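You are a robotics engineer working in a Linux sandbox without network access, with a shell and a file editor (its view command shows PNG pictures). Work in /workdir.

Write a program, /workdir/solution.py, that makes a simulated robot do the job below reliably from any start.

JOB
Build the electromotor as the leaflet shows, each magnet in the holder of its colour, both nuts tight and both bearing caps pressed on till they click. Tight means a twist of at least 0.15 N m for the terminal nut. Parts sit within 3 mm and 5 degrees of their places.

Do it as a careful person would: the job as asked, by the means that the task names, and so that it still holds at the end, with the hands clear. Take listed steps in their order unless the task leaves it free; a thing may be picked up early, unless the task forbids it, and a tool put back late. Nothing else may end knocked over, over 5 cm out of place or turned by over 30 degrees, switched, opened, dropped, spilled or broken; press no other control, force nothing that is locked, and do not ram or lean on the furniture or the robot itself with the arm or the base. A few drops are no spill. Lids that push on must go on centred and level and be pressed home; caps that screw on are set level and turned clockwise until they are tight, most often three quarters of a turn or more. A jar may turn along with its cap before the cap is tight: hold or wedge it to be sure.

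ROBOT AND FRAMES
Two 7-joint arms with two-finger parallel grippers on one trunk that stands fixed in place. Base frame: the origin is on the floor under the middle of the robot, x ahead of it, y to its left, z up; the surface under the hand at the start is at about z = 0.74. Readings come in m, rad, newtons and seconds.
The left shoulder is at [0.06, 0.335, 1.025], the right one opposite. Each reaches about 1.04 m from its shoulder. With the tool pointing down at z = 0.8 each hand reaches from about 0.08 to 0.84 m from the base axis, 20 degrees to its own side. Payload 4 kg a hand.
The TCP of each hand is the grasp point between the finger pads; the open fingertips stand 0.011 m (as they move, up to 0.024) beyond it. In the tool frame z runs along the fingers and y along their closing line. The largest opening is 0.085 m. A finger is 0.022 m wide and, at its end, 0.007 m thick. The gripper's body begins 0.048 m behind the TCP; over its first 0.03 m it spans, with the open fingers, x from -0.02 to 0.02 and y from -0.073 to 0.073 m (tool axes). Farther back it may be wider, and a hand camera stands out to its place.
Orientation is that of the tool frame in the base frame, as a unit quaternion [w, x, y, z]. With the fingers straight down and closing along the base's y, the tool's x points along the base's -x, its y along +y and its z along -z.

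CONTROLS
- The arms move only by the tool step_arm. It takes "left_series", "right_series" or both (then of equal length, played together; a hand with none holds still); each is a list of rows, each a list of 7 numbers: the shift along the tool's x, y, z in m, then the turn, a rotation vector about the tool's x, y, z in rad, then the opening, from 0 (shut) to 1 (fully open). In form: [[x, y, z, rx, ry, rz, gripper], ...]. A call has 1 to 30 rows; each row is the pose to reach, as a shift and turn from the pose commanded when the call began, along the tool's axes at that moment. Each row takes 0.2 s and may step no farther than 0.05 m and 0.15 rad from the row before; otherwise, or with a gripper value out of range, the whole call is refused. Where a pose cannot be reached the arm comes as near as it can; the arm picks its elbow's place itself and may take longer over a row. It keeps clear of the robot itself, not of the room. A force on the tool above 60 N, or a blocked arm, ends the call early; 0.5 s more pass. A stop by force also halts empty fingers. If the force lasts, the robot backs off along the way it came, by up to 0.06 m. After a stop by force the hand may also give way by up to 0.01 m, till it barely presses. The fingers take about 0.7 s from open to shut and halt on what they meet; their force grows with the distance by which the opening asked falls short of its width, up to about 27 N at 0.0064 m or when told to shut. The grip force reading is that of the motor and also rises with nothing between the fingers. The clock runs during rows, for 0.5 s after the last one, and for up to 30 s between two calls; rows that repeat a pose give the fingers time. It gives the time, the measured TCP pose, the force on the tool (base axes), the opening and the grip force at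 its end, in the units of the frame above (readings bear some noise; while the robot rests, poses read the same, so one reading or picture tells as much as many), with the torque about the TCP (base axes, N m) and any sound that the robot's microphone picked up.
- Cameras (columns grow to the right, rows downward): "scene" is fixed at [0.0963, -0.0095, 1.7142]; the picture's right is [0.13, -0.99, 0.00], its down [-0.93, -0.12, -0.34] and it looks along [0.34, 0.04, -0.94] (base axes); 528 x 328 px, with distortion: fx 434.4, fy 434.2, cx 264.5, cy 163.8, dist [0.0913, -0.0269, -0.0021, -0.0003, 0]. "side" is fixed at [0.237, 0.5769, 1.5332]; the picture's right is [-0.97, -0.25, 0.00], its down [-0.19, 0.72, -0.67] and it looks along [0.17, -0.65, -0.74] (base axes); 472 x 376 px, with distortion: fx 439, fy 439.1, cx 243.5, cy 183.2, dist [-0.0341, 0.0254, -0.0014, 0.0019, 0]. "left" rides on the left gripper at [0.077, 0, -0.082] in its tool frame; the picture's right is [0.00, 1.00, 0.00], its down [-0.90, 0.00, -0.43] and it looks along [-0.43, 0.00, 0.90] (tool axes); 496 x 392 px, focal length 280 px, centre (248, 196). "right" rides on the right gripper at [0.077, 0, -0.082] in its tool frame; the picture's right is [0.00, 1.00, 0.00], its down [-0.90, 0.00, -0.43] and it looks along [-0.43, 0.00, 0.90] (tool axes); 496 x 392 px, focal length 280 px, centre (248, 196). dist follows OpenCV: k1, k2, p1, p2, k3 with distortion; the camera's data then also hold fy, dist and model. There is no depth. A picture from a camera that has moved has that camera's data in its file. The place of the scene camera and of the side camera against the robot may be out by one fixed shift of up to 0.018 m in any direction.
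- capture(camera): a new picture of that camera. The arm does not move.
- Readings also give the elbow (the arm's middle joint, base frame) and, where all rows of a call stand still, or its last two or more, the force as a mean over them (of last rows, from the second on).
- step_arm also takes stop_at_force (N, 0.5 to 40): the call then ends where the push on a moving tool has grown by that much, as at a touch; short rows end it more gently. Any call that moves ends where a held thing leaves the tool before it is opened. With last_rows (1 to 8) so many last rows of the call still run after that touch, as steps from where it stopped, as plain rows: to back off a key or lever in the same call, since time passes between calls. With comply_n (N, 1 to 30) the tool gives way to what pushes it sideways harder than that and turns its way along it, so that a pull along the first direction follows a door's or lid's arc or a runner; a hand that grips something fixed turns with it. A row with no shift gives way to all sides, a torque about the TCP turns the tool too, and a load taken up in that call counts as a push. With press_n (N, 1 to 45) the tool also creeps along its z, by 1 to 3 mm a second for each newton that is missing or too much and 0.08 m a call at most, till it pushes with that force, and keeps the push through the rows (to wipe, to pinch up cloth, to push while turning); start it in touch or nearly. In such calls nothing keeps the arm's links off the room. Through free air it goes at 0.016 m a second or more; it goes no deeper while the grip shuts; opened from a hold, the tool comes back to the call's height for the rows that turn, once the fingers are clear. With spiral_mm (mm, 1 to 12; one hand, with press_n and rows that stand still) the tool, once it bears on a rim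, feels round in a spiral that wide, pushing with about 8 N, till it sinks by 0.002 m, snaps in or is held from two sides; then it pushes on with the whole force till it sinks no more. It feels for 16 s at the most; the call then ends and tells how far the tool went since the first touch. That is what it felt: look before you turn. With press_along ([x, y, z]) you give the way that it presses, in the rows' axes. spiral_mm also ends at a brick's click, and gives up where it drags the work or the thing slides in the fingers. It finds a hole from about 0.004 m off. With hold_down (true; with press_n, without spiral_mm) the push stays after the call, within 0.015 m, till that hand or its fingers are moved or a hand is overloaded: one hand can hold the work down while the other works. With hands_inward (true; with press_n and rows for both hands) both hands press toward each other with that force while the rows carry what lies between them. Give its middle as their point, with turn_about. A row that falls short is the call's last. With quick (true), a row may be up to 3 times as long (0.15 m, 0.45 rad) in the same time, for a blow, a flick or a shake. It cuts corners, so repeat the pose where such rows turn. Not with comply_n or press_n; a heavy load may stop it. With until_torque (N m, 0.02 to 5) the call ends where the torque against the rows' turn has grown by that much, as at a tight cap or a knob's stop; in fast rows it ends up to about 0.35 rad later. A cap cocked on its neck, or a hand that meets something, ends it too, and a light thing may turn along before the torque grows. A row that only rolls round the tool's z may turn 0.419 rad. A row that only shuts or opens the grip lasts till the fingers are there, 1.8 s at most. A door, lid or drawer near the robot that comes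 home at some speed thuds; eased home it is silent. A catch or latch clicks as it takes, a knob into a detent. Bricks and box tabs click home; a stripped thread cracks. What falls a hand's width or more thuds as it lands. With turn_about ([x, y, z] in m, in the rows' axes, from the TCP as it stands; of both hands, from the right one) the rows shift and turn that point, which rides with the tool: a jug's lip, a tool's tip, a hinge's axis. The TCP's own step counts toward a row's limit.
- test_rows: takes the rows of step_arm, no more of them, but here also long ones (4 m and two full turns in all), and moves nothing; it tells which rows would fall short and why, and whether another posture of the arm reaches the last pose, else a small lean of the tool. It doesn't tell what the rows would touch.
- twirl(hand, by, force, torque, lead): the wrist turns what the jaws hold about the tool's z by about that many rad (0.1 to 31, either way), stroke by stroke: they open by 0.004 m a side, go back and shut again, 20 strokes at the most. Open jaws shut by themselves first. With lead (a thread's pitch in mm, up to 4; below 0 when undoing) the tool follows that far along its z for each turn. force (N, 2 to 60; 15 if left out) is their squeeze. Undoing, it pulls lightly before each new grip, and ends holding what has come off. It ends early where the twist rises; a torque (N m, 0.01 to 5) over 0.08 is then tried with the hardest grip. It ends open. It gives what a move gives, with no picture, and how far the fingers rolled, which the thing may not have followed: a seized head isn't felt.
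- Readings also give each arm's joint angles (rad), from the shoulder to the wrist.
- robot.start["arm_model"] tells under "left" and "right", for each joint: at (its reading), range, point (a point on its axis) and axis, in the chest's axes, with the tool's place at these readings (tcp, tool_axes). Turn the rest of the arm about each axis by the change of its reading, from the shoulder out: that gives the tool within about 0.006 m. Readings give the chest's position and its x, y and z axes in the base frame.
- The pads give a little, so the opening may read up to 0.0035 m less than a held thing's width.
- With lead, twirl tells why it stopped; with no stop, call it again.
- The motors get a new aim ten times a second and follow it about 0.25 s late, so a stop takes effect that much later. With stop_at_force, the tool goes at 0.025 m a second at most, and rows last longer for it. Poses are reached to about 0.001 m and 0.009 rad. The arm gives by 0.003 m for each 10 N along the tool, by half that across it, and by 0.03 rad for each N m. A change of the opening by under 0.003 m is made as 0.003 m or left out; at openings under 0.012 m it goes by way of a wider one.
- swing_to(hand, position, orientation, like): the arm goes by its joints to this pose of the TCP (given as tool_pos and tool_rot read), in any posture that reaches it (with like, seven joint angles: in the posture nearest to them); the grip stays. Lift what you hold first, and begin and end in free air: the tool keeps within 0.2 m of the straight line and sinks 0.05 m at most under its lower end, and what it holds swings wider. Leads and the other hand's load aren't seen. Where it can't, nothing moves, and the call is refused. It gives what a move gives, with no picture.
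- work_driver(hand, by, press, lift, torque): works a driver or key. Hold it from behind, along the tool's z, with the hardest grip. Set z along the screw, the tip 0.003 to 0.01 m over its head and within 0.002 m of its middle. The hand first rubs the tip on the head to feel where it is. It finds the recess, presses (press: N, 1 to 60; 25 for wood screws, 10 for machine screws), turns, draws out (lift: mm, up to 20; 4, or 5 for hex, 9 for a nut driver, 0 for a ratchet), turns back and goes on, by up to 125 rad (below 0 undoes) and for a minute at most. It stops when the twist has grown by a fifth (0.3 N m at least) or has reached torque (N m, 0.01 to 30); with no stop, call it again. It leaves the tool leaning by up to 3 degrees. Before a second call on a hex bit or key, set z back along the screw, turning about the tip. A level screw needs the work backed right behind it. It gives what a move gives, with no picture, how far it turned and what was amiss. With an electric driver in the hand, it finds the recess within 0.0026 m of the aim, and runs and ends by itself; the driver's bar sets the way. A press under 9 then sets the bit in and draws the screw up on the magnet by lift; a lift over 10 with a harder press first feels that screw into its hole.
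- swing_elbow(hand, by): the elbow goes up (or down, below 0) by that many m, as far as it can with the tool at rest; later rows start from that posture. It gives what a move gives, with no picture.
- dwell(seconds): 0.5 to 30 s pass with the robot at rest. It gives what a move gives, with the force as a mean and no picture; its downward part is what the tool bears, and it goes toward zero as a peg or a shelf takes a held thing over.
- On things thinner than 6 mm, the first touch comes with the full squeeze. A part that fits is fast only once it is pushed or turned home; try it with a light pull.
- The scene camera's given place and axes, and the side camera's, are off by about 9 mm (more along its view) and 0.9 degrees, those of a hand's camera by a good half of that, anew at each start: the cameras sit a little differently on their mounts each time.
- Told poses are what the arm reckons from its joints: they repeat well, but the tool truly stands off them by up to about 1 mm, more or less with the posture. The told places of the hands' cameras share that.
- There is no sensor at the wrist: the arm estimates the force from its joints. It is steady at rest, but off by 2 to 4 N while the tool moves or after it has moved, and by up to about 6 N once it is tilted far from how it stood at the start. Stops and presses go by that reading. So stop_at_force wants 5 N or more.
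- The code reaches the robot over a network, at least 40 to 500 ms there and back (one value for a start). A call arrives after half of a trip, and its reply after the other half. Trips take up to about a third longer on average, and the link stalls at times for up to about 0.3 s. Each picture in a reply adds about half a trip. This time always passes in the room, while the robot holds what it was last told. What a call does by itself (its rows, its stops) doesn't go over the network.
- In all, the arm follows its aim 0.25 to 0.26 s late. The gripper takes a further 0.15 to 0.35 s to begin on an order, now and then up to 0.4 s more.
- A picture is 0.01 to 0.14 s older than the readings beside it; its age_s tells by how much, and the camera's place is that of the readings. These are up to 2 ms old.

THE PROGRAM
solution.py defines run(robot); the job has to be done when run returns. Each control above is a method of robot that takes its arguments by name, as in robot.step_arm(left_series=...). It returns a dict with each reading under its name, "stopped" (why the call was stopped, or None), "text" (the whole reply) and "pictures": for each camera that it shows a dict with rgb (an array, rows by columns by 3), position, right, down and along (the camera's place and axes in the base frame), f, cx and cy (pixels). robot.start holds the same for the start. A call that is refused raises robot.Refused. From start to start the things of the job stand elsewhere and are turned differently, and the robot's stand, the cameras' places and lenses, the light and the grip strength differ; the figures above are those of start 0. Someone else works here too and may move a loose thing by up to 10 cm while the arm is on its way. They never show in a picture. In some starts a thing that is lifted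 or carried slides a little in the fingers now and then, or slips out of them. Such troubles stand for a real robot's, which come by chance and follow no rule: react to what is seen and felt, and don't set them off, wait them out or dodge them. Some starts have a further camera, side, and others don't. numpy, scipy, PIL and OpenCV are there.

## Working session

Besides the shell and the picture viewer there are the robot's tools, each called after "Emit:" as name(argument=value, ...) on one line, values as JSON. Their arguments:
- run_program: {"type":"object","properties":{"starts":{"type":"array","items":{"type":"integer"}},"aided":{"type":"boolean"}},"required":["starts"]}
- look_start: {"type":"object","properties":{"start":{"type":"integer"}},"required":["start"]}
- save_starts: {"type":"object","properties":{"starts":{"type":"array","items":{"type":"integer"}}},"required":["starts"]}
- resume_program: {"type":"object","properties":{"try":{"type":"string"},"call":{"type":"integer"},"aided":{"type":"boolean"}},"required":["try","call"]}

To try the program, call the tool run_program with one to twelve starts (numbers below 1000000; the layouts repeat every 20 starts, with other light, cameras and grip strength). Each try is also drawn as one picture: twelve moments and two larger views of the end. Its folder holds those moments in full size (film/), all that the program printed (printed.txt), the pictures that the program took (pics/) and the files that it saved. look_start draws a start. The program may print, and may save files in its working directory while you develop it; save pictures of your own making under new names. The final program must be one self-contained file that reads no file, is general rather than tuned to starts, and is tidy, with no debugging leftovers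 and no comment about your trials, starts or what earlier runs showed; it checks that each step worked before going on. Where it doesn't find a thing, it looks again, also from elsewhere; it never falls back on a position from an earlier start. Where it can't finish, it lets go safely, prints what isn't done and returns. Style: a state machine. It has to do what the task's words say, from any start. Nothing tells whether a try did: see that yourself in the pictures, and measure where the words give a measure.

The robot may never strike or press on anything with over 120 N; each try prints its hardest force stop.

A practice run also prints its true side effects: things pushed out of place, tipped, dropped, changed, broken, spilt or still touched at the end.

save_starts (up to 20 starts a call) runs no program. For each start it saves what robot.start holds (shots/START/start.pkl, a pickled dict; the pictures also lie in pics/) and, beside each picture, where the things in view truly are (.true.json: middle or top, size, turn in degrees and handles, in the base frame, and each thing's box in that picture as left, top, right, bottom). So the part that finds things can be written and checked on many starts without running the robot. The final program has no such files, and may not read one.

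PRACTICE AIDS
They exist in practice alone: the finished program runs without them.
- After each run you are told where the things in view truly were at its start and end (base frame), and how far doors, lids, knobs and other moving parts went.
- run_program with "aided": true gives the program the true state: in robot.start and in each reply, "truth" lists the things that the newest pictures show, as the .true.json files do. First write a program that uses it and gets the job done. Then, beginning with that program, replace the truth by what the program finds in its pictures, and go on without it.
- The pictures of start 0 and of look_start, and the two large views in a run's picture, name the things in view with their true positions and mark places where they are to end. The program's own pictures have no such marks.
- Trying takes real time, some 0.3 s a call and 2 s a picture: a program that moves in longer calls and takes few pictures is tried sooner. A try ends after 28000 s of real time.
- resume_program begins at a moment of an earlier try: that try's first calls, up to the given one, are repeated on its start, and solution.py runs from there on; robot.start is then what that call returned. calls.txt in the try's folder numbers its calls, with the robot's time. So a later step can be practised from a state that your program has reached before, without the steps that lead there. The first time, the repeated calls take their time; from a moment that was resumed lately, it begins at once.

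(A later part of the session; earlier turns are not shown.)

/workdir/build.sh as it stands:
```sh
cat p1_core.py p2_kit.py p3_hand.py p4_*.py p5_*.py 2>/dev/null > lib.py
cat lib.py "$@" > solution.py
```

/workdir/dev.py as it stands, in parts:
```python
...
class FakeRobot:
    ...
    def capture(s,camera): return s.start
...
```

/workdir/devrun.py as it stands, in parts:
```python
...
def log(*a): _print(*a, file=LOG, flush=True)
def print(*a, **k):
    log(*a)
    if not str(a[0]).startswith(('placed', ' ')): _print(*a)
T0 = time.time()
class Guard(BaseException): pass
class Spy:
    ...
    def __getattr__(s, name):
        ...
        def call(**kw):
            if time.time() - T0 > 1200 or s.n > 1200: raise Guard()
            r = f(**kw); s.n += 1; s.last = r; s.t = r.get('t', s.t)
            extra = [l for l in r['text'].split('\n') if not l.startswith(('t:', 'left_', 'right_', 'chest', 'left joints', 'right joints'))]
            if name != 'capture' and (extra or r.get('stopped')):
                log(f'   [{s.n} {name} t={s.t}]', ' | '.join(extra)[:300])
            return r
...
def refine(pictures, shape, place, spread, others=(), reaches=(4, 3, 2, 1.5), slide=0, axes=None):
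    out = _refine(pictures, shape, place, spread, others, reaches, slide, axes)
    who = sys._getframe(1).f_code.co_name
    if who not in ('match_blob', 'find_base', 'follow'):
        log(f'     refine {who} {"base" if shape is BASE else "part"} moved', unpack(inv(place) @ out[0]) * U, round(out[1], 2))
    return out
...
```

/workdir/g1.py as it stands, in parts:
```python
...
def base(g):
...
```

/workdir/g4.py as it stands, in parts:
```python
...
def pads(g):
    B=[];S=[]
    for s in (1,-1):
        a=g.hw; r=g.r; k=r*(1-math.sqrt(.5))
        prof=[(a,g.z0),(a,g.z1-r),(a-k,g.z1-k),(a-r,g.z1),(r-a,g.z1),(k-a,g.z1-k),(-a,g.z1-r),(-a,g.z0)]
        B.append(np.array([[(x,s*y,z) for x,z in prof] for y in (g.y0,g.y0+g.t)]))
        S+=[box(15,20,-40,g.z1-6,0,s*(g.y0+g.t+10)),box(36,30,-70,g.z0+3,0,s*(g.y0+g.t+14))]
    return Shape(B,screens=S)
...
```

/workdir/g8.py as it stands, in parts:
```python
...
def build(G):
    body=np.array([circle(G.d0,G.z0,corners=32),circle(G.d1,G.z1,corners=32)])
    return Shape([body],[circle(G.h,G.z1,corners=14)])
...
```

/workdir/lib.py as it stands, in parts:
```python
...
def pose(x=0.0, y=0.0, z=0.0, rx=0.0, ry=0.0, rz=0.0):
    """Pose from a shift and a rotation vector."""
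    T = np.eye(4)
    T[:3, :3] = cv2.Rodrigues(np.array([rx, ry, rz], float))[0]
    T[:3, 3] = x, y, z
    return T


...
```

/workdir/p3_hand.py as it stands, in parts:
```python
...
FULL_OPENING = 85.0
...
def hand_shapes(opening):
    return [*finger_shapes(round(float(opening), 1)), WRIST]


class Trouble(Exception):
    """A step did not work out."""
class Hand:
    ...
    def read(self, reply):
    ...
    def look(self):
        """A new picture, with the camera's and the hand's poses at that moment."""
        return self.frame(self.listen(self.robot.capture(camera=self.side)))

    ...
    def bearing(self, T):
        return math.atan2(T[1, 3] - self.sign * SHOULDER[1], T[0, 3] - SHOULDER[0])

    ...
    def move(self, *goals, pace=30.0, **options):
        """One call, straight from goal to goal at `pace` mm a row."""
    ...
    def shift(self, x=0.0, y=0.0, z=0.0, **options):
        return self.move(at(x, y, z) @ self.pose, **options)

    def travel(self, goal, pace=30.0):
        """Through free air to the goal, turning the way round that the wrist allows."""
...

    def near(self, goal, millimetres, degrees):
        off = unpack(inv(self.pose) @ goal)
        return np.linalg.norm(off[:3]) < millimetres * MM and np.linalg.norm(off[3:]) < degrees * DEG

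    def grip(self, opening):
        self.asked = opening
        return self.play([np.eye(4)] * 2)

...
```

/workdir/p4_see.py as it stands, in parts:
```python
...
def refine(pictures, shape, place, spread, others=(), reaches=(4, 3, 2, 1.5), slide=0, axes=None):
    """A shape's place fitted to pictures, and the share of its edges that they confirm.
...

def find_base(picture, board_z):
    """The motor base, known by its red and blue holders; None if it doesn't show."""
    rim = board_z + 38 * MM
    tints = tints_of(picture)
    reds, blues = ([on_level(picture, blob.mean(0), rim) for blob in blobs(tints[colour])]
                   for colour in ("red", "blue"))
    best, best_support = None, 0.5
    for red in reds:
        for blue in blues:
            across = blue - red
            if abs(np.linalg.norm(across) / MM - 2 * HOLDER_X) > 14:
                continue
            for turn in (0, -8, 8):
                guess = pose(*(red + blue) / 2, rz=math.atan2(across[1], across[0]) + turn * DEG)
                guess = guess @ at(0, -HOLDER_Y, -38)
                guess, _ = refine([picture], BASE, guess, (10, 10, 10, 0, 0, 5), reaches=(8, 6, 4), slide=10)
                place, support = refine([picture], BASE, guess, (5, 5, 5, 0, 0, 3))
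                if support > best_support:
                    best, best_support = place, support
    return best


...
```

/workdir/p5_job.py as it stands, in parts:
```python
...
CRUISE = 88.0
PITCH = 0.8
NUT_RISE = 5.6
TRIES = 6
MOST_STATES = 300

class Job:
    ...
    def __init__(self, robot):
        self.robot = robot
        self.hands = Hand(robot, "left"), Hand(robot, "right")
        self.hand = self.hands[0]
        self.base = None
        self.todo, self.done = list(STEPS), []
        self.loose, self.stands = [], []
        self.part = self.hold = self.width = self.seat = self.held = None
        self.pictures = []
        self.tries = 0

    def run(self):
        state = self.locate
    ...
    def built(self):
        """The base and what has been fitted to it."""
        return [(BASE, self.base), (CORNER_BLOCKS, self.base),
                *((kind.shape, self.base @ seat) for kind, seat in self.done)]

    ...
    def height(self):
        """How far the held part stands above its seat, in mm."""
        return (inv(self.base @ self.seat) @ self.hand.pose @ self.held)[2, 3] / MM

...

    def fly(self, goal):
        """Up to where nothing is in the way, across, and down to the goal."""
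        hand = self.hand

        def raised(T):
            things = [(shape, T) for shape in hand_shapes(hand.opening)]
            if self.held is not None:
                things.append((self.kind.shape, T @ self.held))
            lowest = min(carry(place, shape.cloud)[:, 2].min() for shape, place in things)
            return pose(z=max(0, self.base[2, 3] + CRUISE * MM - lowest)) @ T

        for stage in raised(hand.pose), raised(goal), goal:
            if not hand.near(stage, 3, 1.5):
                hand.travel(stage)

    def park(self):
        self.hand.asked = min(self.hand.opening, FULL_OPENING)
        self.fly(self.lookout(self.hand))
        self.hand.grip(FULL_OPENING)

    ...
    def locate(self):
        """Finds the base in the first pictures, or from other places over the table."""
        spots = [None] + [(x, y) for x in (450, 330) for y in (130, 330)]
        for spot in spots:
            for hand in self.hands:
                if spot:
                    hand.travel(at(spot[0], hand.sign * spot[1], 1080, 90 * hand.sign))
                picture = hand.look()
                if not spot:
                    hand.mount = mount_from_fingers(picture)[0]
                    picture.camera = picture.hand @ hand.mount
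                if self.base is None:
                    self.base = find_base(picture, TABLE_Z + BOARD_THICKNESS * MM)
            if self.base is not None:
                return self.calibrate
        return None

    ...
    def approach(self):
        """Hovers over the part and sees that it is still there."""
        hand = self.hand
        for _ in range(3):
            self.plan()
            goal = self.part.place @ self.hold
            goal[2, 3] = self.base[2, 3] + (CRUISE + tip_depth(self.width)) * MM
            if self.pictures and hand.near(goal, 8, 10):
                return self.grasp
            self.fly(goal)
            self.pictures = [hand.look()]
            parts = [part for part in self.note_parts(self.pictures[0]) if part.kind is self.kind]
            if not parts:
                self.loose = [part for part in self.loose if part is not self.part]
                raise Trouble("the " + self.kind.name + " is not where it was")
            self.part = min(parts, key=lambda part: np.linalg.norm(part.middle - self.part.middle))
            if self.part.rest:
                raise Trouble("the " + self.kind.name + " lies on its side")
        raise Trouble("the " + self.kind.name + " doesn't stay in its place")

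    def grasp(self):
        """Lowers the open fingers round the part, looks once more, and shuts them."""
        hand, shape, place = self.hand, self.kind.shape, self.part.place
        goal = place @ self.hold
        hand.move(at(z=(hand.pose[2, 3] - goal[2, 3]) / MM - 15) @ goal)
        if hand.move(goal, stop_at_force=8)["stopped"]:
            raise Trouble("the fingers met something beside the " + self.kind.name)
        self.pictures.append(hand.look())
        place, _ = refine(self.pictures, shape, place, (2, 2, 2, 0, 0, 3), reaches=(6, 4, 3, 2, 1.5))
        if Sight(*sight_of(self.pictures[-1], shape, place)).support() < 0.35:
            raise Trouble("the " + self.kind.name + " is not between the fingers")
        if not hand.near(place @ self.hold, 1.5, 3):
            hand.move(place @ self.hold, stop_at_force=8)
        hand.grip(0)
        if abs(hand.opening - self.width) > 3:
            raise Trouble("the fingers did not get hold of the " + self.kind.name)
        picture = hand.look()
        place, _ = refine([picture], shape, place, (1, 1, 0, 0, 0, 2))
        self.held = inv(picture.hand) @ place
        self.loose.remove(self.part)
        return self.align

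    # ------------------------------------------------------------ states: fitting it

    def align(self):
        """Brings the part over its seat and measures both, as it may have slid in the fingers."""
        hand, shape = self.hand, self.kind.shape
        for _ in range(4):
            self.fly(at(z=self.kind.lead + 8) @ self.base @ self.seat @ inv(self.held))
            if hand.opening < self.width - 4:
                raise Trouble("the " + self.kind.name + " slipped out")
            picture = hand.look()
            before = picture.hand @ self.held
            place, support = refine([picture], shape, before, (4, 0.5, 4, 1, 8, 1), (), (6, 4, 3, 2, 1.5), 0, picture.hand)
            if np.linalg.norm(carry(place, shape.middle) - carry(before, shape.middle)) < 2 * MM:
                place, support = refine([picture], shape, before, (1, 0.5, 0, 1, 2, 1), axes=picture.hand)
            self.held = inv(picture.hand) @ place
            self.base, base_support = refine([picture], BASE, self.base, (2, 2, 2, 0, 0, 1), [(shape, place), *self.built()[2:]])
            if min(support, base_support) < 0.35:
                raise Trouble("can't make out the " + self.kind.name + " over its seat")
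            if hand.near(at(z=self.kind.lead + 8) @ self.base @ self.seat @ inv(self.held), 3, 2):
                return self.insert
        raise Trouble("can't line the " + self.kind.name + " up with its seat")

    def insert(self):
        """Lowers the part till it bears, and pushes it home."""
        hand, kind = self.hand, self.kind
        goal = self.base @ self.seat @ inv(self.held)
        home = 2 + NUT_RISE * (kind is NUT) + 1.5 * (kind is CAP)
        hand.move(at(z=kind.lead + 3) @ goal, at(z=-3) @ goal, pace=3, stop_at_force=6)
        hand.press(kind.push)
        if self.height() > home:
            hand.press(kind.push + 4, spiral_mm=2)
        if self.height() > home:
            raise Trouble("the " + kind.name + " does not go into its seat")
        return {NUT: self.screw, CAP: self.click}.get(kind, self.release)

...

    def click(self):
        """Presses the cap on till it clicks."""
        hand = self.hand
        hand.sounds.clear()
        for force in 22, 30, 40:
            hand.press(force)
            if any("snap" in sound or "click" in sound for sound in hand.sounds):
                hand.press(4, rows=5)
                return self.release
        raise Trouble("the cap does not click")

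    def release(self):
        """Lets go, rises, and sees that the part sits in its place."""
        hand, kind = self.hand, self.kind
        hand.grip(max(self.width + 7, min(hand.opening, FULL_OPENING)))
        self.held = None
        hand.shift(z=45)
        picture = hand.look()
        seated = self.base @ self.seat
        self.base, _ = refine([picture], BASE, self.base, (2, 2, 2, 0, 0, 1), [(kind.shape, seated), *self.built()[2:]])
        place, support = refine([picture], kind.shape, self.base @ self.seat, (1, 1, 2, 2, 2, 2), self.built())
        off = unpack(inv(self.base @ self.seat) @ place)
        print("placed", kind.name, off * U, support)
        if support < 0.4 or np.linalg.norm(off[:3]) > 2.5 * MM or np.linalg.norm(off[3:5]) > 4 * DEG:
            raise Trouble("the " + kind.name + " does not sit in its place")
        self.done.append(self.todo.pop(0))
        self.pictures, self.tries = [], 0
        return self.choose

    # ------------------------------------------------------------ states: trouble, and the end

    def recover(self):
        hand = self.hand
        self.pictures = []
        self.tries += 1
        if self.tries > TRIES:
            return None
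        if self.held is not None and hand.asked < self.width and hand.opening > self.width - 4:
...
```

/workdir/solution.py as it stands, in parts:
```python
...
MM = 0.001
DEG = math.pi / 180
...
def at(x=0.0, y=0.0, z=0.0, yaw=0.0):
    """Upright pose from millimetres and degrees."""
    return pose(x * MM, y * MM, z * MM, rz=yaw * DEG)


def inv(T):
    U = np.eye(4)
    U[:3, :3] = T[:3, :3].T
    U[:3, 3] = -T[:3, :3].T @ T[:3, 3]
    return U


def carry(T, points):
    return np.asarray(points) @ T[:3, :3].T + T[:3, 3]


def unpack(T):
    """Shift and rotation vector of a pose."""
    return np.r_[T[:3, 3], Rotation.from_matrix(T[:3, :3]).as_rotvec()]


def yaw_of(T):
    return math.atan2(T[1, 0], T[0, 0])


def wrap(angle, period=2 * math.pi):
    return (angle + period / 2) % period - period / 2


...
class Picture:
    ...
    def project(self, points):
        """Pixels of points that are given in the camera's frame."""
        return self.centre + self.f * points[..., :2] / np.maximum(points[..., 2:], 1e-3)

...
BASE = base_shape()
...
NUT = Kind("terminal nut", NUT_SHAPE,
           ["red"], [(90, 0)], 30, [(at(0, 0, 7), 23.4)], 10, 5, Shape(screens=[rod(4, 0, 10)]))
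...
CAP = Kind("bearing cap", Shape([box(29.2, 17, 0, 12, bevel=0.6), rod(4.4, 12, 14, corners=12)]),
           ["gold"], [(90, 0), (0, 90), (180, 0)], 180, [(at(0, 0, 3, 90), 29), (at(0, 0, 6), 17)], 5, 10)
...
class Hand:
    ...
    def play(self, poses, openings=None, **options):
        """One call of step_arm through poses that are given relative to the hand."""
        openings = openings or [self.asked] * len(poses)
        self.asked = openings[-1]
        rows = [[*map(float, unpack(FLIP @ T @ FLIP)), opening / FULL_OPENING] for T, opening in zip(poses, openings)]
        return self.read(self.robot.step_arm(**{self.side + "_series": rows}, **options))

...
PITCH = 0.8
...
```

```bash
cd /workdir; cat > lg.sh <<'EOF'
# sh lg.sh run from-regex lines
awk -v p="$2" '$0~p{f=1} f' runs/$1/log.txt | sed 's/the force on the tool changed by as much as was asked.*/touch/; s/the commanded pose.*//' | cut -c1-${4:-190} | head -${3:-50}
EOF
echo == 6; sh lg.sh 017_start6 "^choose" 48; echo == 7;  sh lg.sh 017_start7 "^release" 50
```

```text
== 6
choose call 28 t=47.7 bearing post left [ 24.9 269.9 219.9  -0.4   0.1 179.8] open 85.2 wrist -6
approach call 28 t=47.7 bearing post left [ 24.9 269.9 219.9  -0.4   0.1 179.8] open 85.2 wrist -6
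   [30 shot 12]
     seen ng cap r0 [-9, 235, 7] 180 s0.87; g post r0 [-79, 235, 24] 1 s0.66; g post r0 [-79, 170, 24] 1 s0.81; ng cap r0 [-9, 170, 7] 0 s0.87
grasp call 30 t=51.0 bearing post left [-78.4 170.8 112.5   0.3   0.2 179.4] open 28.3 wrist -29
   [33 shot 13]
     refine grasp part moved [ 0.25  0.02  0.36  0.    0.   -0.19] 0.87
   [35 shot 14]
     refine grasp part moved [ 0.28 -0.36  0.    0.    0.   -0.07] 0.84
align call 35 t=58.2 bearing post left [ -78.5  169.9   48.     0.1   -0.8 -179.6] open 12.0 wrist -34
   [39 shot 15]
     refine align part moved [ 0.7  -0.17  1.53 -0.4   0.75  0.05] 0.84
     refine align part moved [ 0.01 -0.13  0.   -0.25  0.07  0.12] 0.84
     refine align base moved [-0.18  0.04  0.24 -0.    0.    0.  ] 0.88
insert call 39 t=64.0 bearing post left [   0.5  -57.3   85.1   -0.1   -0.4 -179.6] open 12.0 wrist -53
   [40 step_arm t=67.2] stopped in row 10 (left hand): touch
     press 12 {} [ 0.61 -0.33  0.76  0.13 -0.14 -0.03] F [-2.   3.  10.7] open 12.0
release call 41 t=69.5 bearing post left [   0.3  -58.5   64.4    0.4    0.1 -179.8] open 12.0 wrist -54
   [44 shot 16]
     refine release base moved [-0.14  0.14 -0.01  0.   -0.   -0.03] 0.9
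     refine release part moved [ 1.15 -0.21  2.86 -0.33  0.5   0.32] 0.87
placed bearing post [ 1.15 -0.21  2.86 -0.33  0.5   0.32] 0.873015873015873
trouble: the bearing post does not sit in its place
recover call 44 t=72.5 bearing post left [  -0.   -57.6  104.     0.4    0.2 -179.6] open 19.2 wrist -53
choose call 44 t=72.5 bearing post left [  -0.   -57.6  104.     0.4    0.2 -179.6] open 19.2 wrist -53
approach call 44 t=72.5 bearing post left [  -0.   -57.6  104.     0.4    0.2 -179.6] open 19.2 wrist -53
   [47 shot 17]
     seen ng cap r0 [-9, 170, 7] 1 s0.89; g post r0 [-78, 235, 24] 1 s0.81; ng cap r0 [-9, 235, 7] -180 s0.86
grasp call 47 t=77.6 bearing post left [ -79.6  235.3  112.5    0.6   -0.  -178.7] open 28.1 wrist -18
   [50 shot 18]
     refine grasp part moved [ 0.34 -0.03  0.4   0.    0.   -0.18] 0.88
   [52 shot 19]
     refine grasp part moved [0.17 0.36 0.   0.   0.   0.42] 0.83
align call 52 t=84.5 bearing post left [ -78.8  235.5   46.8   -0.6    0.1 -179.2] open 12.0 wrist -21
   [60 shot 20]
     refine align part moved [ 3.29  1.36  2.03  1.99 -3.43  0.35] 0.54
     refine align base moved [-0.23 -0.05 -0.01  0.   -0.   -0.02] 0.89
   [69 shot 21]
     refine align part moved [ 3.49  0.36  0.09  1.18 -2.87  0.07] 0.6
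     refine align base moved [-0.25  0.24  0.16 -0.    0.    0.03] 0.93
   [75 step_arm t=112.4] stops so far: 1, the hardest at 74 N | stopped in row 2 (left hand): the force on the tool passed its limit at 74 N (the readings are from after the stop); 
trouble: the left arm was stopped: stopped in row 2 (left hand): the force on the tool passed its limit at 74 N (the readings are from after the stop); 
recover call 75 t=112.4 bearing post left [  2.4 -64.8  99.4   8.6   6.9 178.9] open 12.4 wrist -47
   [76 step_arm t=113.5] stops so far: 1, the hardest at 74 N
align call 76 t=113.5 bearing post left [  2.3 -65.   99.3   8.4   6.9 178.9] open 12.4 wrist -47
   [77 step_arm t=114.8] stops so far: 1, the hardest at 74 N
   [78 step_arm t=115.9] stops so far: 1, the hardest at 74 N
   [79 step_arm t=117.2] stops so far: 1, the hardest at 74 N
== 7
release call 41 t=61.4 bearing post left [ -0.8 -57.8  63.8  -1.1  -0.2 178.7] open 12.1 wrist -47
   [44 shot 16]
     refine release base moved [-0.48  0.08 -0.04  0.    0.   -0.17] 0.93
     refine release part moved [-1.45  0.2   2.25  0.74 -0.49  0.06] 0.85
placed bearing post [-1.45  0.2   2.25  0.74 -0.49  0.06] 0.85
trouble: the bearing post does not sit in its place
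recover call 44 t=64.7 bearing post left [ -0.5 -58.1 102.6  -1.2  -0.1 178.8] open 19.3 wrist -47
choose call 44 t=64.7 bearing post left [ -0.5 -58.1 102.6  -1.2  -0.1 178.8] open 19.3 wrist -47
approach call 44 t=64.7 bearing post left [ -0.5 -58.1 102.6  -1.2  -0.1 178.8] open 19.3 wrist -47
   [47 shot 17]
     seen ng cap r0 [-9, 170, 7] 0 s0.96; ng cap r0 [-9, 235, 7] 0 s0.91; g post r0 [-79, 235, 24] 0 s0.83
grasp call 47 t=69.2 bearing post left [-79.2 234.6 112.9  -0.4   0.1 179.7] open 28.1 wrist -21
   [50 shot 18]
     refine grasp part moved [ 0.48 -0.01  1.08  0.    0.    0.11] 0.84
   [52 shot 19]
     refine grasp part moved [-0.29  0.17  0.    0.    0.    0.39] 0.84
align call 52 t=75.5 bearing post left [ -79.4  235.1   47.     0.3    0.2 -180. ] open 12.1 wrist -22
   [60 step_arm t=86.3] stops so far: 1 | stopped in row 2 (left hand): the arm was blocked (hand on something outside); 
trouble: the left arm was stopped: stopped in row 2 (left hand): the arm was blocked (hand on something outside); 
recover call 60 t=86.3 bearing post left [  1.9 -58.7  88.1  -0.9  -0.1 179.2] open 12.1 wrist -47
   [61 step_arm t=87.3] stops so far: 1
align call 61 t=87.3 bearing post left [  1.9 -58.6  88.   -0.9  -0.1 179.2] open 12.1 wrist -47
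   [62 step_arm t=88.4] stops so far: 1
   [63 step_arm t=89.6] stops so far: 1
   [64 step_arm t=90.5] stops so far: 1
   [65 step_arm t=91.5] stops so far: 1
   [66 step_arm t=92.4] stops so far: 1
   [67 step_arm t=93.4] stops so far: 1
   [68 step_arm t=94.3] stops so far: 1
   [69 shot 20]
     refine align part moved [0.11 1.34 3.56 1.62 1.5  0.58] 0.67
     refine align base moved [-0.35  0.08  0.18 -0.   -0.    0.03] 0.94
   [70 step_arm t=95.6] stops so far: 1
   [71 step_arm t=96.6] stops so far: 1
   [72 step_arm t=97.5] stops so far: 1
   [73 step_arm t=98.7] stops so far: 1
   [74 step_arm t=99.7] stops so far: 1
   [75 step_arm t=100.6] stops so far: 1
   [76 step_arm t=101.5] stops so far: 1
   [77 step_arm t=102.5] stops so far: 1
   [78 step_arm t=103.5] stops so far: 1
trouble: the left arm can't reach its goal
recover call 78 t=103.5 bearing post left [  0.3 -59.1  85.3  -3.2   3.2 178.8] open 12.1 wrist -46
   [79 step_arm t=104.4] stops so far: 1
align call 79 t=104.4 bearing post left [  0.3 -59.5  85.2  -3.4   3.2 178.8] open 12.1 wrist -46
   [80 step_arm t=105.6] stops so far: 1
   [81 step_arm t=106.7] stops so far: 1
   [82 step_arm t=107.9] stops so far: 1
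   [83 step_arm t=108.8] stops so far: 1
   [84 step_arm t=109.8] stops so far: 1
```

```bash
cd /workdir && echo == 4; sh lg.sh 017_start4 "^insert.*nut" 24; echo == 5;  sh lg.sh 017_start5 "^approach.*nut" 20 230; sh lg.sh 017_start5 "^insert.*nut" 16
```

```text
== 4
insert call 111 t=199.4 terminal nut right [ -43.   -38.2   77.3   -0.2   -0.3 -149.9] open 23.7 wrist -16
   [112 step_arm t=202.5] stopped in row 8 (right hand): touch
     press 5 {} [-0.72 -0.12  4.07 -0.11  0.17  0.03] F [-5.8 -0.8  5.3] open 23.7
screw call 113 t=205.0 terminal nut right [ -43.   -37.2   65.5    0.6   -0.  -149.9] open 23.7 wrist -16
   [125 step_arm t=236.6] stopped in row 3 (right hand): the torque grew by the amount asked; 
   [137 step_arm t=274.9] stopped in row 3 (right hand): the torque grew by the amount asked; 
tighten call 137 t=274.9 terminal nut right [ -43.9  -37.5   60.7   -0.3    1.  -117.3] open 23.7 wrist 19
   [140 twirl t=285.2] fingers rolled: 0.803 | strokes: 1
   [143 twirl t=295.4] fingers rolled: 0.803 | strokes: 1
   [146 twirl t=305.5] fingers rolled: 0.803 | strokes: 1
   [149 twirl t=315.9] fingers rolled: 0.803 | strokes: 1
   [152 twirl t=326.1] fingers rolled: 0.803 | strokes: 1
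   [155 twirl t=336.1] fingers rolled: 0.803 | strokes: 1
trouble: the nut does not get tight
recover call 155 t=336.1 terminal nut right [-43.7 -37.9  59.8  -0.1   0.  154. ] open 35.5 wrist -60
choose call 156 t=337.8 terminal nut right [-43.7 -37.9  59.7  -0.1   0.  154. ] open 30.3 wrist -60
approach call 156 t=337.8 terminal nut right [-43.7 -37.9  59.7  -0.1   0.  154. ] open 30.3 wrist -60
   [159 shot 36]
     seen al nut r0 [-91, -265, 7] 15 s0.90
grasp call 159 t=342.7 terminal nut right [ -89.6 -264.6  112.7   -0.3    0.2 -165.5] open 39.6 wrist -6
   [162 shot 37]
     refine grasp part moved [ 0.21  0.    0.48  0.    0.   -0.14] 0.96
   [164 shot 38]
     refine grasp part moved [ 0.02 -0.25  0.    0.    0.    0.08] 0.96
== 5
approach call 98 t=158.0 terminal nut right [ 36.2 -37.6  84.    0.6   0.4   0.4] open 22.7 wrist 104
   [102 shot 32]
     seen al nut r0 [-25, -265, 7] 1 s0.87; al nut r0 [-90, -266, 7] -0 s0.93
   [104 shot 33]
     seen al nut r0 [-25, -265, 7] 15 s0.90; al nut r0 [-90, -266, 7] -2 s0.91
   [106 shot 34]
     seen al nut r0 [-25, -265, 7] -1 s0.91; al nut r0 [-90, -266, 7] 15 s0.90
trouble: the terminal nut doesn't stay in its place
recover call 106 t=173.2 terminal nut right [ -25.5 -265.1  112.6   -0.1    0.1 -165. ] open 39.9 wrist -10
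choose call 106 t=173.2 terminal nut right [ -25.5 -265.1  112.6   -0.1    0.1 -165. ] open 39.9 wrist -10
approach call 106 t=173.2 terminal nut right [ -25.5 -265.1  112.6   -0.1    0.1 -165. ] open 39.9 wrist -10
   [108 shot 35]
     seen al nut r0 [-25, -265, 7] 14 s0.86; al nut r0 [-90, -266, 7] 16 s0.91
   [110 shot 36]
     seen al nut r0 [-25, -265, 7] 1 s0.87; al nut r0 [-90, -265, 7] -0 s0.93
   [112 shot 37]
     seen al nut r0 [-25, -265, 7] 16 s0.87; al nut r0 [-90, -266, 7] 15 s0.94
trouble: the terminal nut doesn't stay in its place
recover call 112 t=182.6 terminal nut right [ -24.6 -265.2  112.7    0.5   -0.4 -179.1] open 39.9 wrist -22
choose call 112 t=182.6 terminal nut right [ -24.6 -265.2  112.7    0.5   -0.4 -179.1] open 39.9 wrist -22
insert call 124 t=199.9 terminal nut right [ -43.9  -37.9   77.3   -0.2    0.1 -150.1] open 22.7 wrist -34
   [125 step_arm t=202.2] stopped in row 6 (right hand): touch
     press 5 {} [-0.08  0.05  4.62 -0.03 -0.1  -0.12] F [-2.  -3.3  5.7] open 22.7
screw call 126 t=204.5 terminal nut right [ -43.9  -38.    64.1    0.7    0.1 -150.1] open 22.7 wrist -36
   [133 step_arm t=227.1] stopped in row 5 (right hand): the torque grew by the amount asked; 
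   [149 step_arm t=276.4] stopped in row 6 (right hand): the torque grew by the amount asked; 
tighten call 149 t=276.4 terminal nut right [ -44.1  -37.7   59.9    0.4    0.1 -172.3] open 23.4 wrist -19
   [152 twirl t=285.3] fingers rolled: 0.803 | strokes: 1
   [155 twirl t=295.1] fingers rolled: 0.803 | strokes: 1
   [158 twirl t=304.9] fingers rolled: 0.803 | strokes: 1
   [161 twirl t=314.7] fingers rolled: 0.803 | strokes: 1
   [164 twirl t=324.8] fingers rolled: 0.803 | strokes: 1
   [167 twirl t=334.7] fingers rolled: 0.803 | strokes: 1
trouble: the nut does not get tight
recover call 167 t=334.7 terminal nut right [-43.9 -37.8  59.3   0.4   0.2 154.1] open 35.7 wrist -56
choose call 168 t=336.2 terminal nut right [-43.9 -37.8  59.3   0.4   0.2 154.1] open 30.4 wrist -56
```

```bash
cd /workdir && cat > mkres.py <<'EOF'
# python3 mkres.py run call [extra.py]: solution.py that resumes the job's state at that call
import sys,pickle,os
S=pickle.load(open(f'runs/{sys.argv[1]}/states.pkl','rb')); name,snap=S[int(sys.argv[2])]
extra=' '.join(sys.argv[3:])
os.system(f'sh build.sh devrun.py {extra}')
open('solution.py','a').write(f'\nRESUME = {pickle.dumps((name,snap))!r}\n'); print('resumes in',name)
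EOF
cat > x1.py <<'EOF'
def HOOK(job, name):
    hand = job.hand
    def rep(tag):
        p = job.robot.capture(camera='right')
        n = min([t for t in p['truth'] if 'nut' in t['name']], key=lambda t: abs(t['centre'][1] - job.base[1, 3]))
        print(tag, n['centre'][2], n['yaw'], 'hand', (unpack(inv(job.base @ job.todo[0][1]) @ hand.pose) * U).round(1), f'yaw {yaw_of(hand.pose)/DEG:.0f} wrist {hand.wrist/DEG:.0f} open {hand.opening:.1f} M', hand.reply['right_moment'], 'F', hand.force, hand.reply['stopped'] and 'STOP', hand.reply['t'])
    hand.asked = 0
    rep('start')
    for k in range(7):
        stroke = min(max(90 - hand.sign * hand.wrist / DEG, 10), 200)
        rows = math.ceil(stroke / 23)
        hand.play([at(0, 0, -PITCH * stroke / 360 * k / rows, -stroke * k / rows) for k in range(1, rows + 1)], until_torque=0.3)
        rep(f'fwd {stroke:.0f}')
        back = 90 + hand.sign * hand.wrist / DEG
        rows = math.ceil(back / 23)
        hand.play([at(yaw=back * k / rows) for k in [*range(rows + 1), rows]], [job.width + 5] * (rows + 1) + [job.width - 8])
        rep(f'back {back:.0f}')
    raise Guard()
EOF
python3 mkres.py 017_start4 113 x1.py
```

```text
resumes in screw
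```

Emit:
resume_program(try="017_start4", call=113, aided=true)

```text
start 4: the program ran to its end; ended at 257 s after 29 calls; force stops 0; side effects: dcm nut is still touched; picture: runs/018_start4/film.png
truly, at the start (base frame, m): bearing post middle [0.44, 0.32, 0.789], turned -90.0 degrees; bearing post middle [0.44, 0.255, 0.789], turned -90.0 degrees; wound armature middle [0.61, -0.123, 0.787], turned 0.0 degrees; red magnet block middle [0.59, 0.325, 0.785], turned -90.0 degrees; blue magnet block middle [0.59, 0.25, 0.785], turned -90.0 degrees; brush holder middle [0.494, -0.065, 0.79], turned -90.0 degrees; brush holder middle [0.494, -0.12, 0.79], turned -90.0 degrees; bearing cap middle [0.51, 0.32, 0.772], turned -90.0 degrees; bearing cap middle [0.51, 0.255, 0.772], turned -90.0 degrees; terminal nut middle [0.43, -0.18, 0.772], turned -90.0 degrees; terminal nut middle [0.495, -0.18, 0.772], turned -90.0 degrees; motor base middle [0.52, 0.085, 0.786], turned -90.0 degrees; electromotor board middle [0.525, 0.075, 0.765], turned -90.0 degrees
truly, at the end (base frame, m): bearing post middle [0.521, 0.14, 0.805], turned -90.0 degrees; bearing post middle [0.521, 0.028, 0.805], turned -90.0 degrees; wound armature middle [0.61, -0.123, 0.787], turned 0.0 degrees; red magnet block middle [0.59, 0.325, 0.785], turned -90.0 degrees; blue magnet block middle [0.59, 0.25, 0.785], turned -90.0 degrees; brush holder middle [0.49, 0.048, 0.806], turned -89.0 degrees; brush holder middle [0.551, 0.048, 0.806], turned 91.0 degrees; bearing cap middle [0.51, 0.32, 0.772], turned -90.0 degrees; bearing cap middle [0.51, 0.255, 0.772], turned -90.0 degrees; terminal nut middle [0.43, -0.18, 0.772], turned -90.0 degrees; terminal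 nut middle [0.476, 0.048, 0.804], turned -140.0 degrees; motor base middle [0.52, 0.086, 0.786], turned -90.0 degrees; electromotor board middle [0.525, 0.075, 0.765], turned -90.0 degrees; electromotor leaflet middle [0.812, 0.033, 0.873], turned -87.0 degrees
tart 0.806 -88.0 hand [   0.9    0.8   37.5    0.6   -0.  -149.9] yaw -150 wrist -16 open 23.7 M [-0.07, -0.71, 0.0] F [-5.8 -0.8  5.3] None 205.0
fwd 74 0.806 -161.0 hand [  1.   -0.2  37.5  -0.2  -0.5 136.6] yaw 137 wrist -56 open 23.7 M [0.0, 0.0, 0.15] F [-2.4 -2.5  3. ] None 207.1
back 146 0.806 -160.0 hand [  0.    0.2  35.7   0.1  -0.2 -77.8] yaw -78 wrist 23 open 23.3 M [0.08, 0.15, -0.02] F [-1.7 -2.4  2.4] None 212.1
fwd 113 0.805 90.0 hand [  0.5   0.4  35.2  -0.4  -0.3 168.4] yaw 169 wrist -41 open 23.3 M [0.27, 0.19, 0.01] F [-1.9 -2.3  0.5] None 214.8
back 131 0.805 90.0 hand [  0.4  -0.   35.2   0.2  -0.2 -59.7] yaw -59 wrist 47 open 23.7 M [-0.03, -0.13, -0.1] F [-3.6 -1.5  1.8] None 219.5
fwd 137 0.805 -47.0 hand [  0.3   0.7  34.9  -0.3  -0.6 162.7] yaw 163 wrist -30 open 23.7 M [0.32, 0.25, -0.17] F [-1.9 -2.7 -0.7] None 222.4
back 120 0.805 -47.0 hand [  0.5   0.4  35.    0.2  -0.2 -76.9] yaw -77 wrist 38 open 23.7 M [0.08, 0.15, -0.26] F [-1.7 -2.7  2.5] None 226.6
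fwd 128 0.805 -111.0 hand [   0.5    0.3   34.7    0.2    0.3 -140.7] yaw -140 wrist 5 open 23.7 M [-0.07, -0.01, 0.04] F [-0.2  0.7  0.5] STOP 229.5
back 85 0.805 -111.0 hand [  0.7   0.2  35.2   0.4   0.  -55.6] yaw -55 wrist 51 open 23.7 M [0.1, 0.13, -0.07] F [ 1.4 -0.1  0.4] None 233.2
fwd 141 0.804 110.0 hand [  0.2   0.6  34.7  -0.1  -0.6 163.8] yaw 164 wrist -24 open 23.7 M [0.24, 0.23, -0.09] F [ 0.1 -1.2 -0.3] None 236.7
back 114 0.804 110.0 hand [  0.6  -0.3  34.7   0.2   0.3 -82.4] yaw -82 wrist 40 open 22.9 M [0.45, 0.07, -0.04] F [ 0.2 -3.3  2.1] None 240.8
fwd 130 0.804 -19.0 hand [ -0.2   1.   34.3  -0.3  -0.6 147.9] yaw 148 wrist -34 open 22.9 M [0.56, 0.07, -0.04] F [ 0.7 -0.6 -0.4] None 244.0
back 124 0.804 -18.0 hand [  0.2   0.1  34.1   0.2   0.  -87.8] yaw -88 wrist 35 open 23.3 M [0.19, -0.03, -0.08] F [-0.4 -1.6  1.2] None 248.3
fwd 125 0.804 -141.0 hand [ -0.2   0.3  33.9  -0.1  -0.3 146.9] yaw 147 wrist -35 open 23.3 M [0.32, -0.06, -0.21] F [-1.2 -2.5  0.6] None 251.2
back 125 0.804 -140.0 hand [  0.1   0.5  33.2   0.1   0.  -87.8] yaw -88 wrist 35 open 23.3 M [0.05, -0.15, -0.07] F [-0.7  1.1  2. ] None 256.2
Traceback (most recent call last):
  File "solution.py", line 1231, in run
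    JOB.run()
    ~~~~~~~^^
  File "solution.py", line 796, in run
    state = state()
  File "solution.py", line 1216, in state
    other = HOOK(self, name)
  File "solution.py", line 1252, in HOOK
    raise Guard()
<run_path>.Guard

robot time 256.2 real 83 calls 29
```

```bash
cd /workdir && python3 - <<'EOF'
s=open('p5_job.py').read()
def between(a,b,new):
    global s
    i=s.index(a); j=s.index(b,i); s=s[:i]+new+s[j:]
between('    def fly(self, goal):','    def park(self):','''    def fly(self, goal):
        """Up to where nothing is in the way, across, and gently down to the goal."""
        hand = self.hand

        def raised(T):
            things = [(shape, T) for shape in hand_shapes(hand.opening)]
            if self.held is not None:
                things.append((self.kind.shape, T @ self.held))
            lowest = min(carry(place, shape.cloud)[:, 2].min() for shape, place in things)
            return pose(z=max(0, self.base[2, 3] + CRUISE * MM - lowest)) @ T

        for stage in raised(hand.pose), raised(goal):
            if not hand.near(stage, 3, 1.5):
                hand.travel(stage)
        if not hand.near(goal, 4, 2):
            hand.feel_to(goal)

''')
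s=s.replace('if self.pictures and hand.near(goal, 8, 10):','if self.pictures and hand.near(goal, 8, 20):')
s=s.replace('''        hand.move(at(z=(hand.pose[2, 3] - goal[2, 3]) / MM - 15) @ goal)
        if hand.move(goal, stop_at_force=8)["stopped"]:
            raise Trouble("the fingers met something beside the " + self.kind.name)
''','''        hand.move(at(z=(hand.pose[2, 3] - goal[2, 3]) / MM - 15) @ goal)
        hand.feel_to(goal)
''').replace('hand.move(place @ self.hold, stop_at_force=8)','hand.feel_to(place @ self.hold)')
s=s.replace('''        self.held = inv(picture.hand) @ place
        self.loose.remove(self.part)
''','''        self.held = inv(picture.hand) @ place
        self.shown = fit_in_hand(picture, shape, self.held)[0]
        self.loose.remove(self.part)
''').replace('self.seat = self.held = None','self.seat = self.held = self.shown = None').replace('self.tries = 0\n','self.tries = self.turns = 0\n',1)
between('    def align(self):','    def insert(self):','''    def check_hold(self):
        """Sees that the part is still in the fingers, and where; returns the picture."""
        hand, shape = self.hand, self.kind.shape
        if hand.opening < self.width - 4:
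            raise Trouble("the " + self.kind.name + " slipped out")
        picture = hand.look()
        shown, support = fit_in_hand(picture, shape, self.shown)
        if support < 0.4:
            raise Trouble("can't make out the " + self.kind.name + " in the fingers")
        before, now = (picture.project(carry(inv(hand.mount) @ T, shape.cloud)) for T in (self.shown, shown))
        if np.linalg.norm(now - before, axis=1).mean() > 1.5:
            print("slid", unpack(shown @ inv(self.shown)) * U, support)
            self.held, self.shown = shown @ inv(self.shown) @ self.held, shown
        return picture

    def find_base_again(self, picture, part_place):
        others = [(self.kind.shape, part_place), *self.built()[2:]]
        base, support = refine([picture], BASE, self.base, (2, 2, 2, 0, 0, 1), others)
        if support < 0.5:
            raise Trouble("can't make out the base")
        self.base = base

    def align(self):
        """Brings the part over its seat and measures both, as it may have slid in the fingers."""
        hand, over = self.hand, at(z=self.kind.lead + 10)
        self.fly(over @ self.base @ self.seat @ inv(self.held))
        for _ in range(4):
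            picture = self.check_hold()
            self.find_base_again(picture, picture.hand @ self.held)
            goal = over @ self.base @ self.seat @ inv(self.held)
            if hand.near(goal, 3, 2):
                return self.insert
            hand.feel_to(goal)
        raise Trouble("can't line the " + self.kind.name + " up with its seat")

''')
between('        return {NUT: self.screw','    def click(self):','''        self.turns = NUT_RISE / PITCH + 0.5
        return {NUT: self.screw, CAP: self.click}.get(kind, self.release)

    def over_stud(self, yaw):
        """The hand's pose for turning the nut from straight above."""
        return self.base @ self.todo[0][1] @ at(0, 0, self.height() - self.held[2, 3] / MM, yaw)

    def screw(self):
        """Runs the nut down stroke by stroke, with a grip so light that it slips where the nut sticks."""
        hand, loose, light = self.hand, self.width + 5, self.width - 4.5
        middle = 180 + (hand.bearing(hand.pose) - yaw_of(self.base)) / DEG

        def past_middle():
            return wrap((yaw_of(hand.pose) - yaw_of(self.base)) / DEG - middle, 360)

        def roll(by, lead):
            rows = math.ceil(abs(by) / 23)
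            return [at(0, 0, lead * by / 360 * k / rows, by * k / rows) for k in range(1, rows + 1)]

        while self.turns > 0:
            if not hand.near(self.over_stud(middle + past_middle()), 2, 2):
                hand.grip(loose + 2)
                hand.feel_to(self.over_stud(middle + past_middle()))
            if hand.asked > self.width or past_middle() < 0:
                rows = roll(STROKE / 2 - past_middle(), 0)
                hand.play([at(), *rows, rows[-1]], [loose] * (len(rows) + 1) + [light])
            if abs(hand.opening - self.width) > 3:
                raise Trouble("the nut is not on its stud")
            start = past_middle()
            hand.play(roll(-STROKE / 2 - start, PITCH), until_torque=0.5)
            self.turns -= max(start - past_middle(), 30) / 360
        return self.tighten

    def tighten(self):
        """Twists the nut to well above the torque that counts as tight."""
        hand = self.hand
        hand.grip(self.width + 5)
        hand.travel(self.over_stud(200), pace=10)
        torque = 0.25 if self.tries < 2 else 0.19
        reply = hand.read(self.robot.twirl(hand=hand.side, by=0.8, lead=PITCH, torque=torque, force=25))
        hand.asked = hand.opening
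        if "rose to the torque" in str(reply["stopped"]):
            return self.release
        self.tries, self.turns = self.tries + 1, 0.8
        return self.screw if self.tries < TRIES else None

''')
between('    def release(self):','    # ------------------------------------------------------------ states: trouble','''    def release(self):
        """Lets go, rises, and sees that the part sits in its place."""
        hand, kind = self.hand, self.kind
        hand.grip(max(self.width + 7, min(hand.opening, FULL_OPENING)))
        self.held = None
        hand.shift(z=45)
        picture = hand.look()
        self.find_base_again(picture, self.base @ self.seat)
        place, support = refine([picture], kind.shape, self.base @ self.seat, (0, 0, 3, 2, 2, 2), self.built())
        off = unpack(inv(self.base @ self.seat) @ place)
        print("placed", kind.name, off * U, support)
        if support < 0.4 or np.linalg.norm(off[:3]) > 3 * MM or np.linalg.norm(off[3:5]) > 4 * DEG:
            print("the " + kind.name + " does not sit in its place")
            return None
        self.done.append(self.todo.pop(0))
        self.pictures, self.tries = [], 0
        return self.choose

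''')
s=s.replace('NUT_RISE = 5.6\n','NUT_RISE = 5.6\nSTROKE = 200.0\n')
s=s.replace('''        self.pictures = []
        self.tries += 1
''','''        self.pictures = []
        self.tries += 1
        hand.look()
''')
s=s.replace('''            if self.base is not None:
                self.park()
''','''            if self.base is not None and self.held is None:
                self.park()
''')
open('p5_job.py','w').write(s)
s=open('p3_hand.py').read()
s=s.replace('''    def near(self''','''    def feel_to(self, goal):
        """Slowly to a goal among things; a touch on the way is trouble."""
        if self.move(goal, stop_at_force=9)["stopped"] or not self.near(goal, 4, 2.5):
            raise Trouble("the " + self.side + " hand met something on its way")

    def near(self''')
open('p3_hand.py','w').write(s)
s=open('p4_see.py').read()
s=s.replace('def find_base(','''def fit_in_hand(picture, shape, held):
    """Where a held part shows in the hand's frame; it can slide and swing between the pads."""
    place, support = refine([picture], shape, picture.hand @ held, (4, 0.5, 4, 1, 8, 1), (), (6, 4, 3, 2, 1.5),
                            axes=picture.hand)
    return inv(picture.hand) @ place, support


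def find_base(''')
open('p4_see.py','w').write(s)
s=open('devrun.py').read()
s=s.replace("('placed', ' ')","('placed', ' ')").replace("if who not in (","if who == 'fit_in_hand': who = sys._getframe(2).f_code.co_name + ' inhand'\n    if who not in (")
s=s.replace("if name != 'capture' and (extra or r.get('stopped')):","extra = [l for l in extra if not l.startswith('stops so far')]\n            if name != 'capture' and (extra or r.get('stopped')):")
open('devrun.py','w').write(s)
EOF
sh build.sh devrun.py; python3 -c "import ast;ast.parse(open('solution.py').read())"
```

```text
(no output)
```

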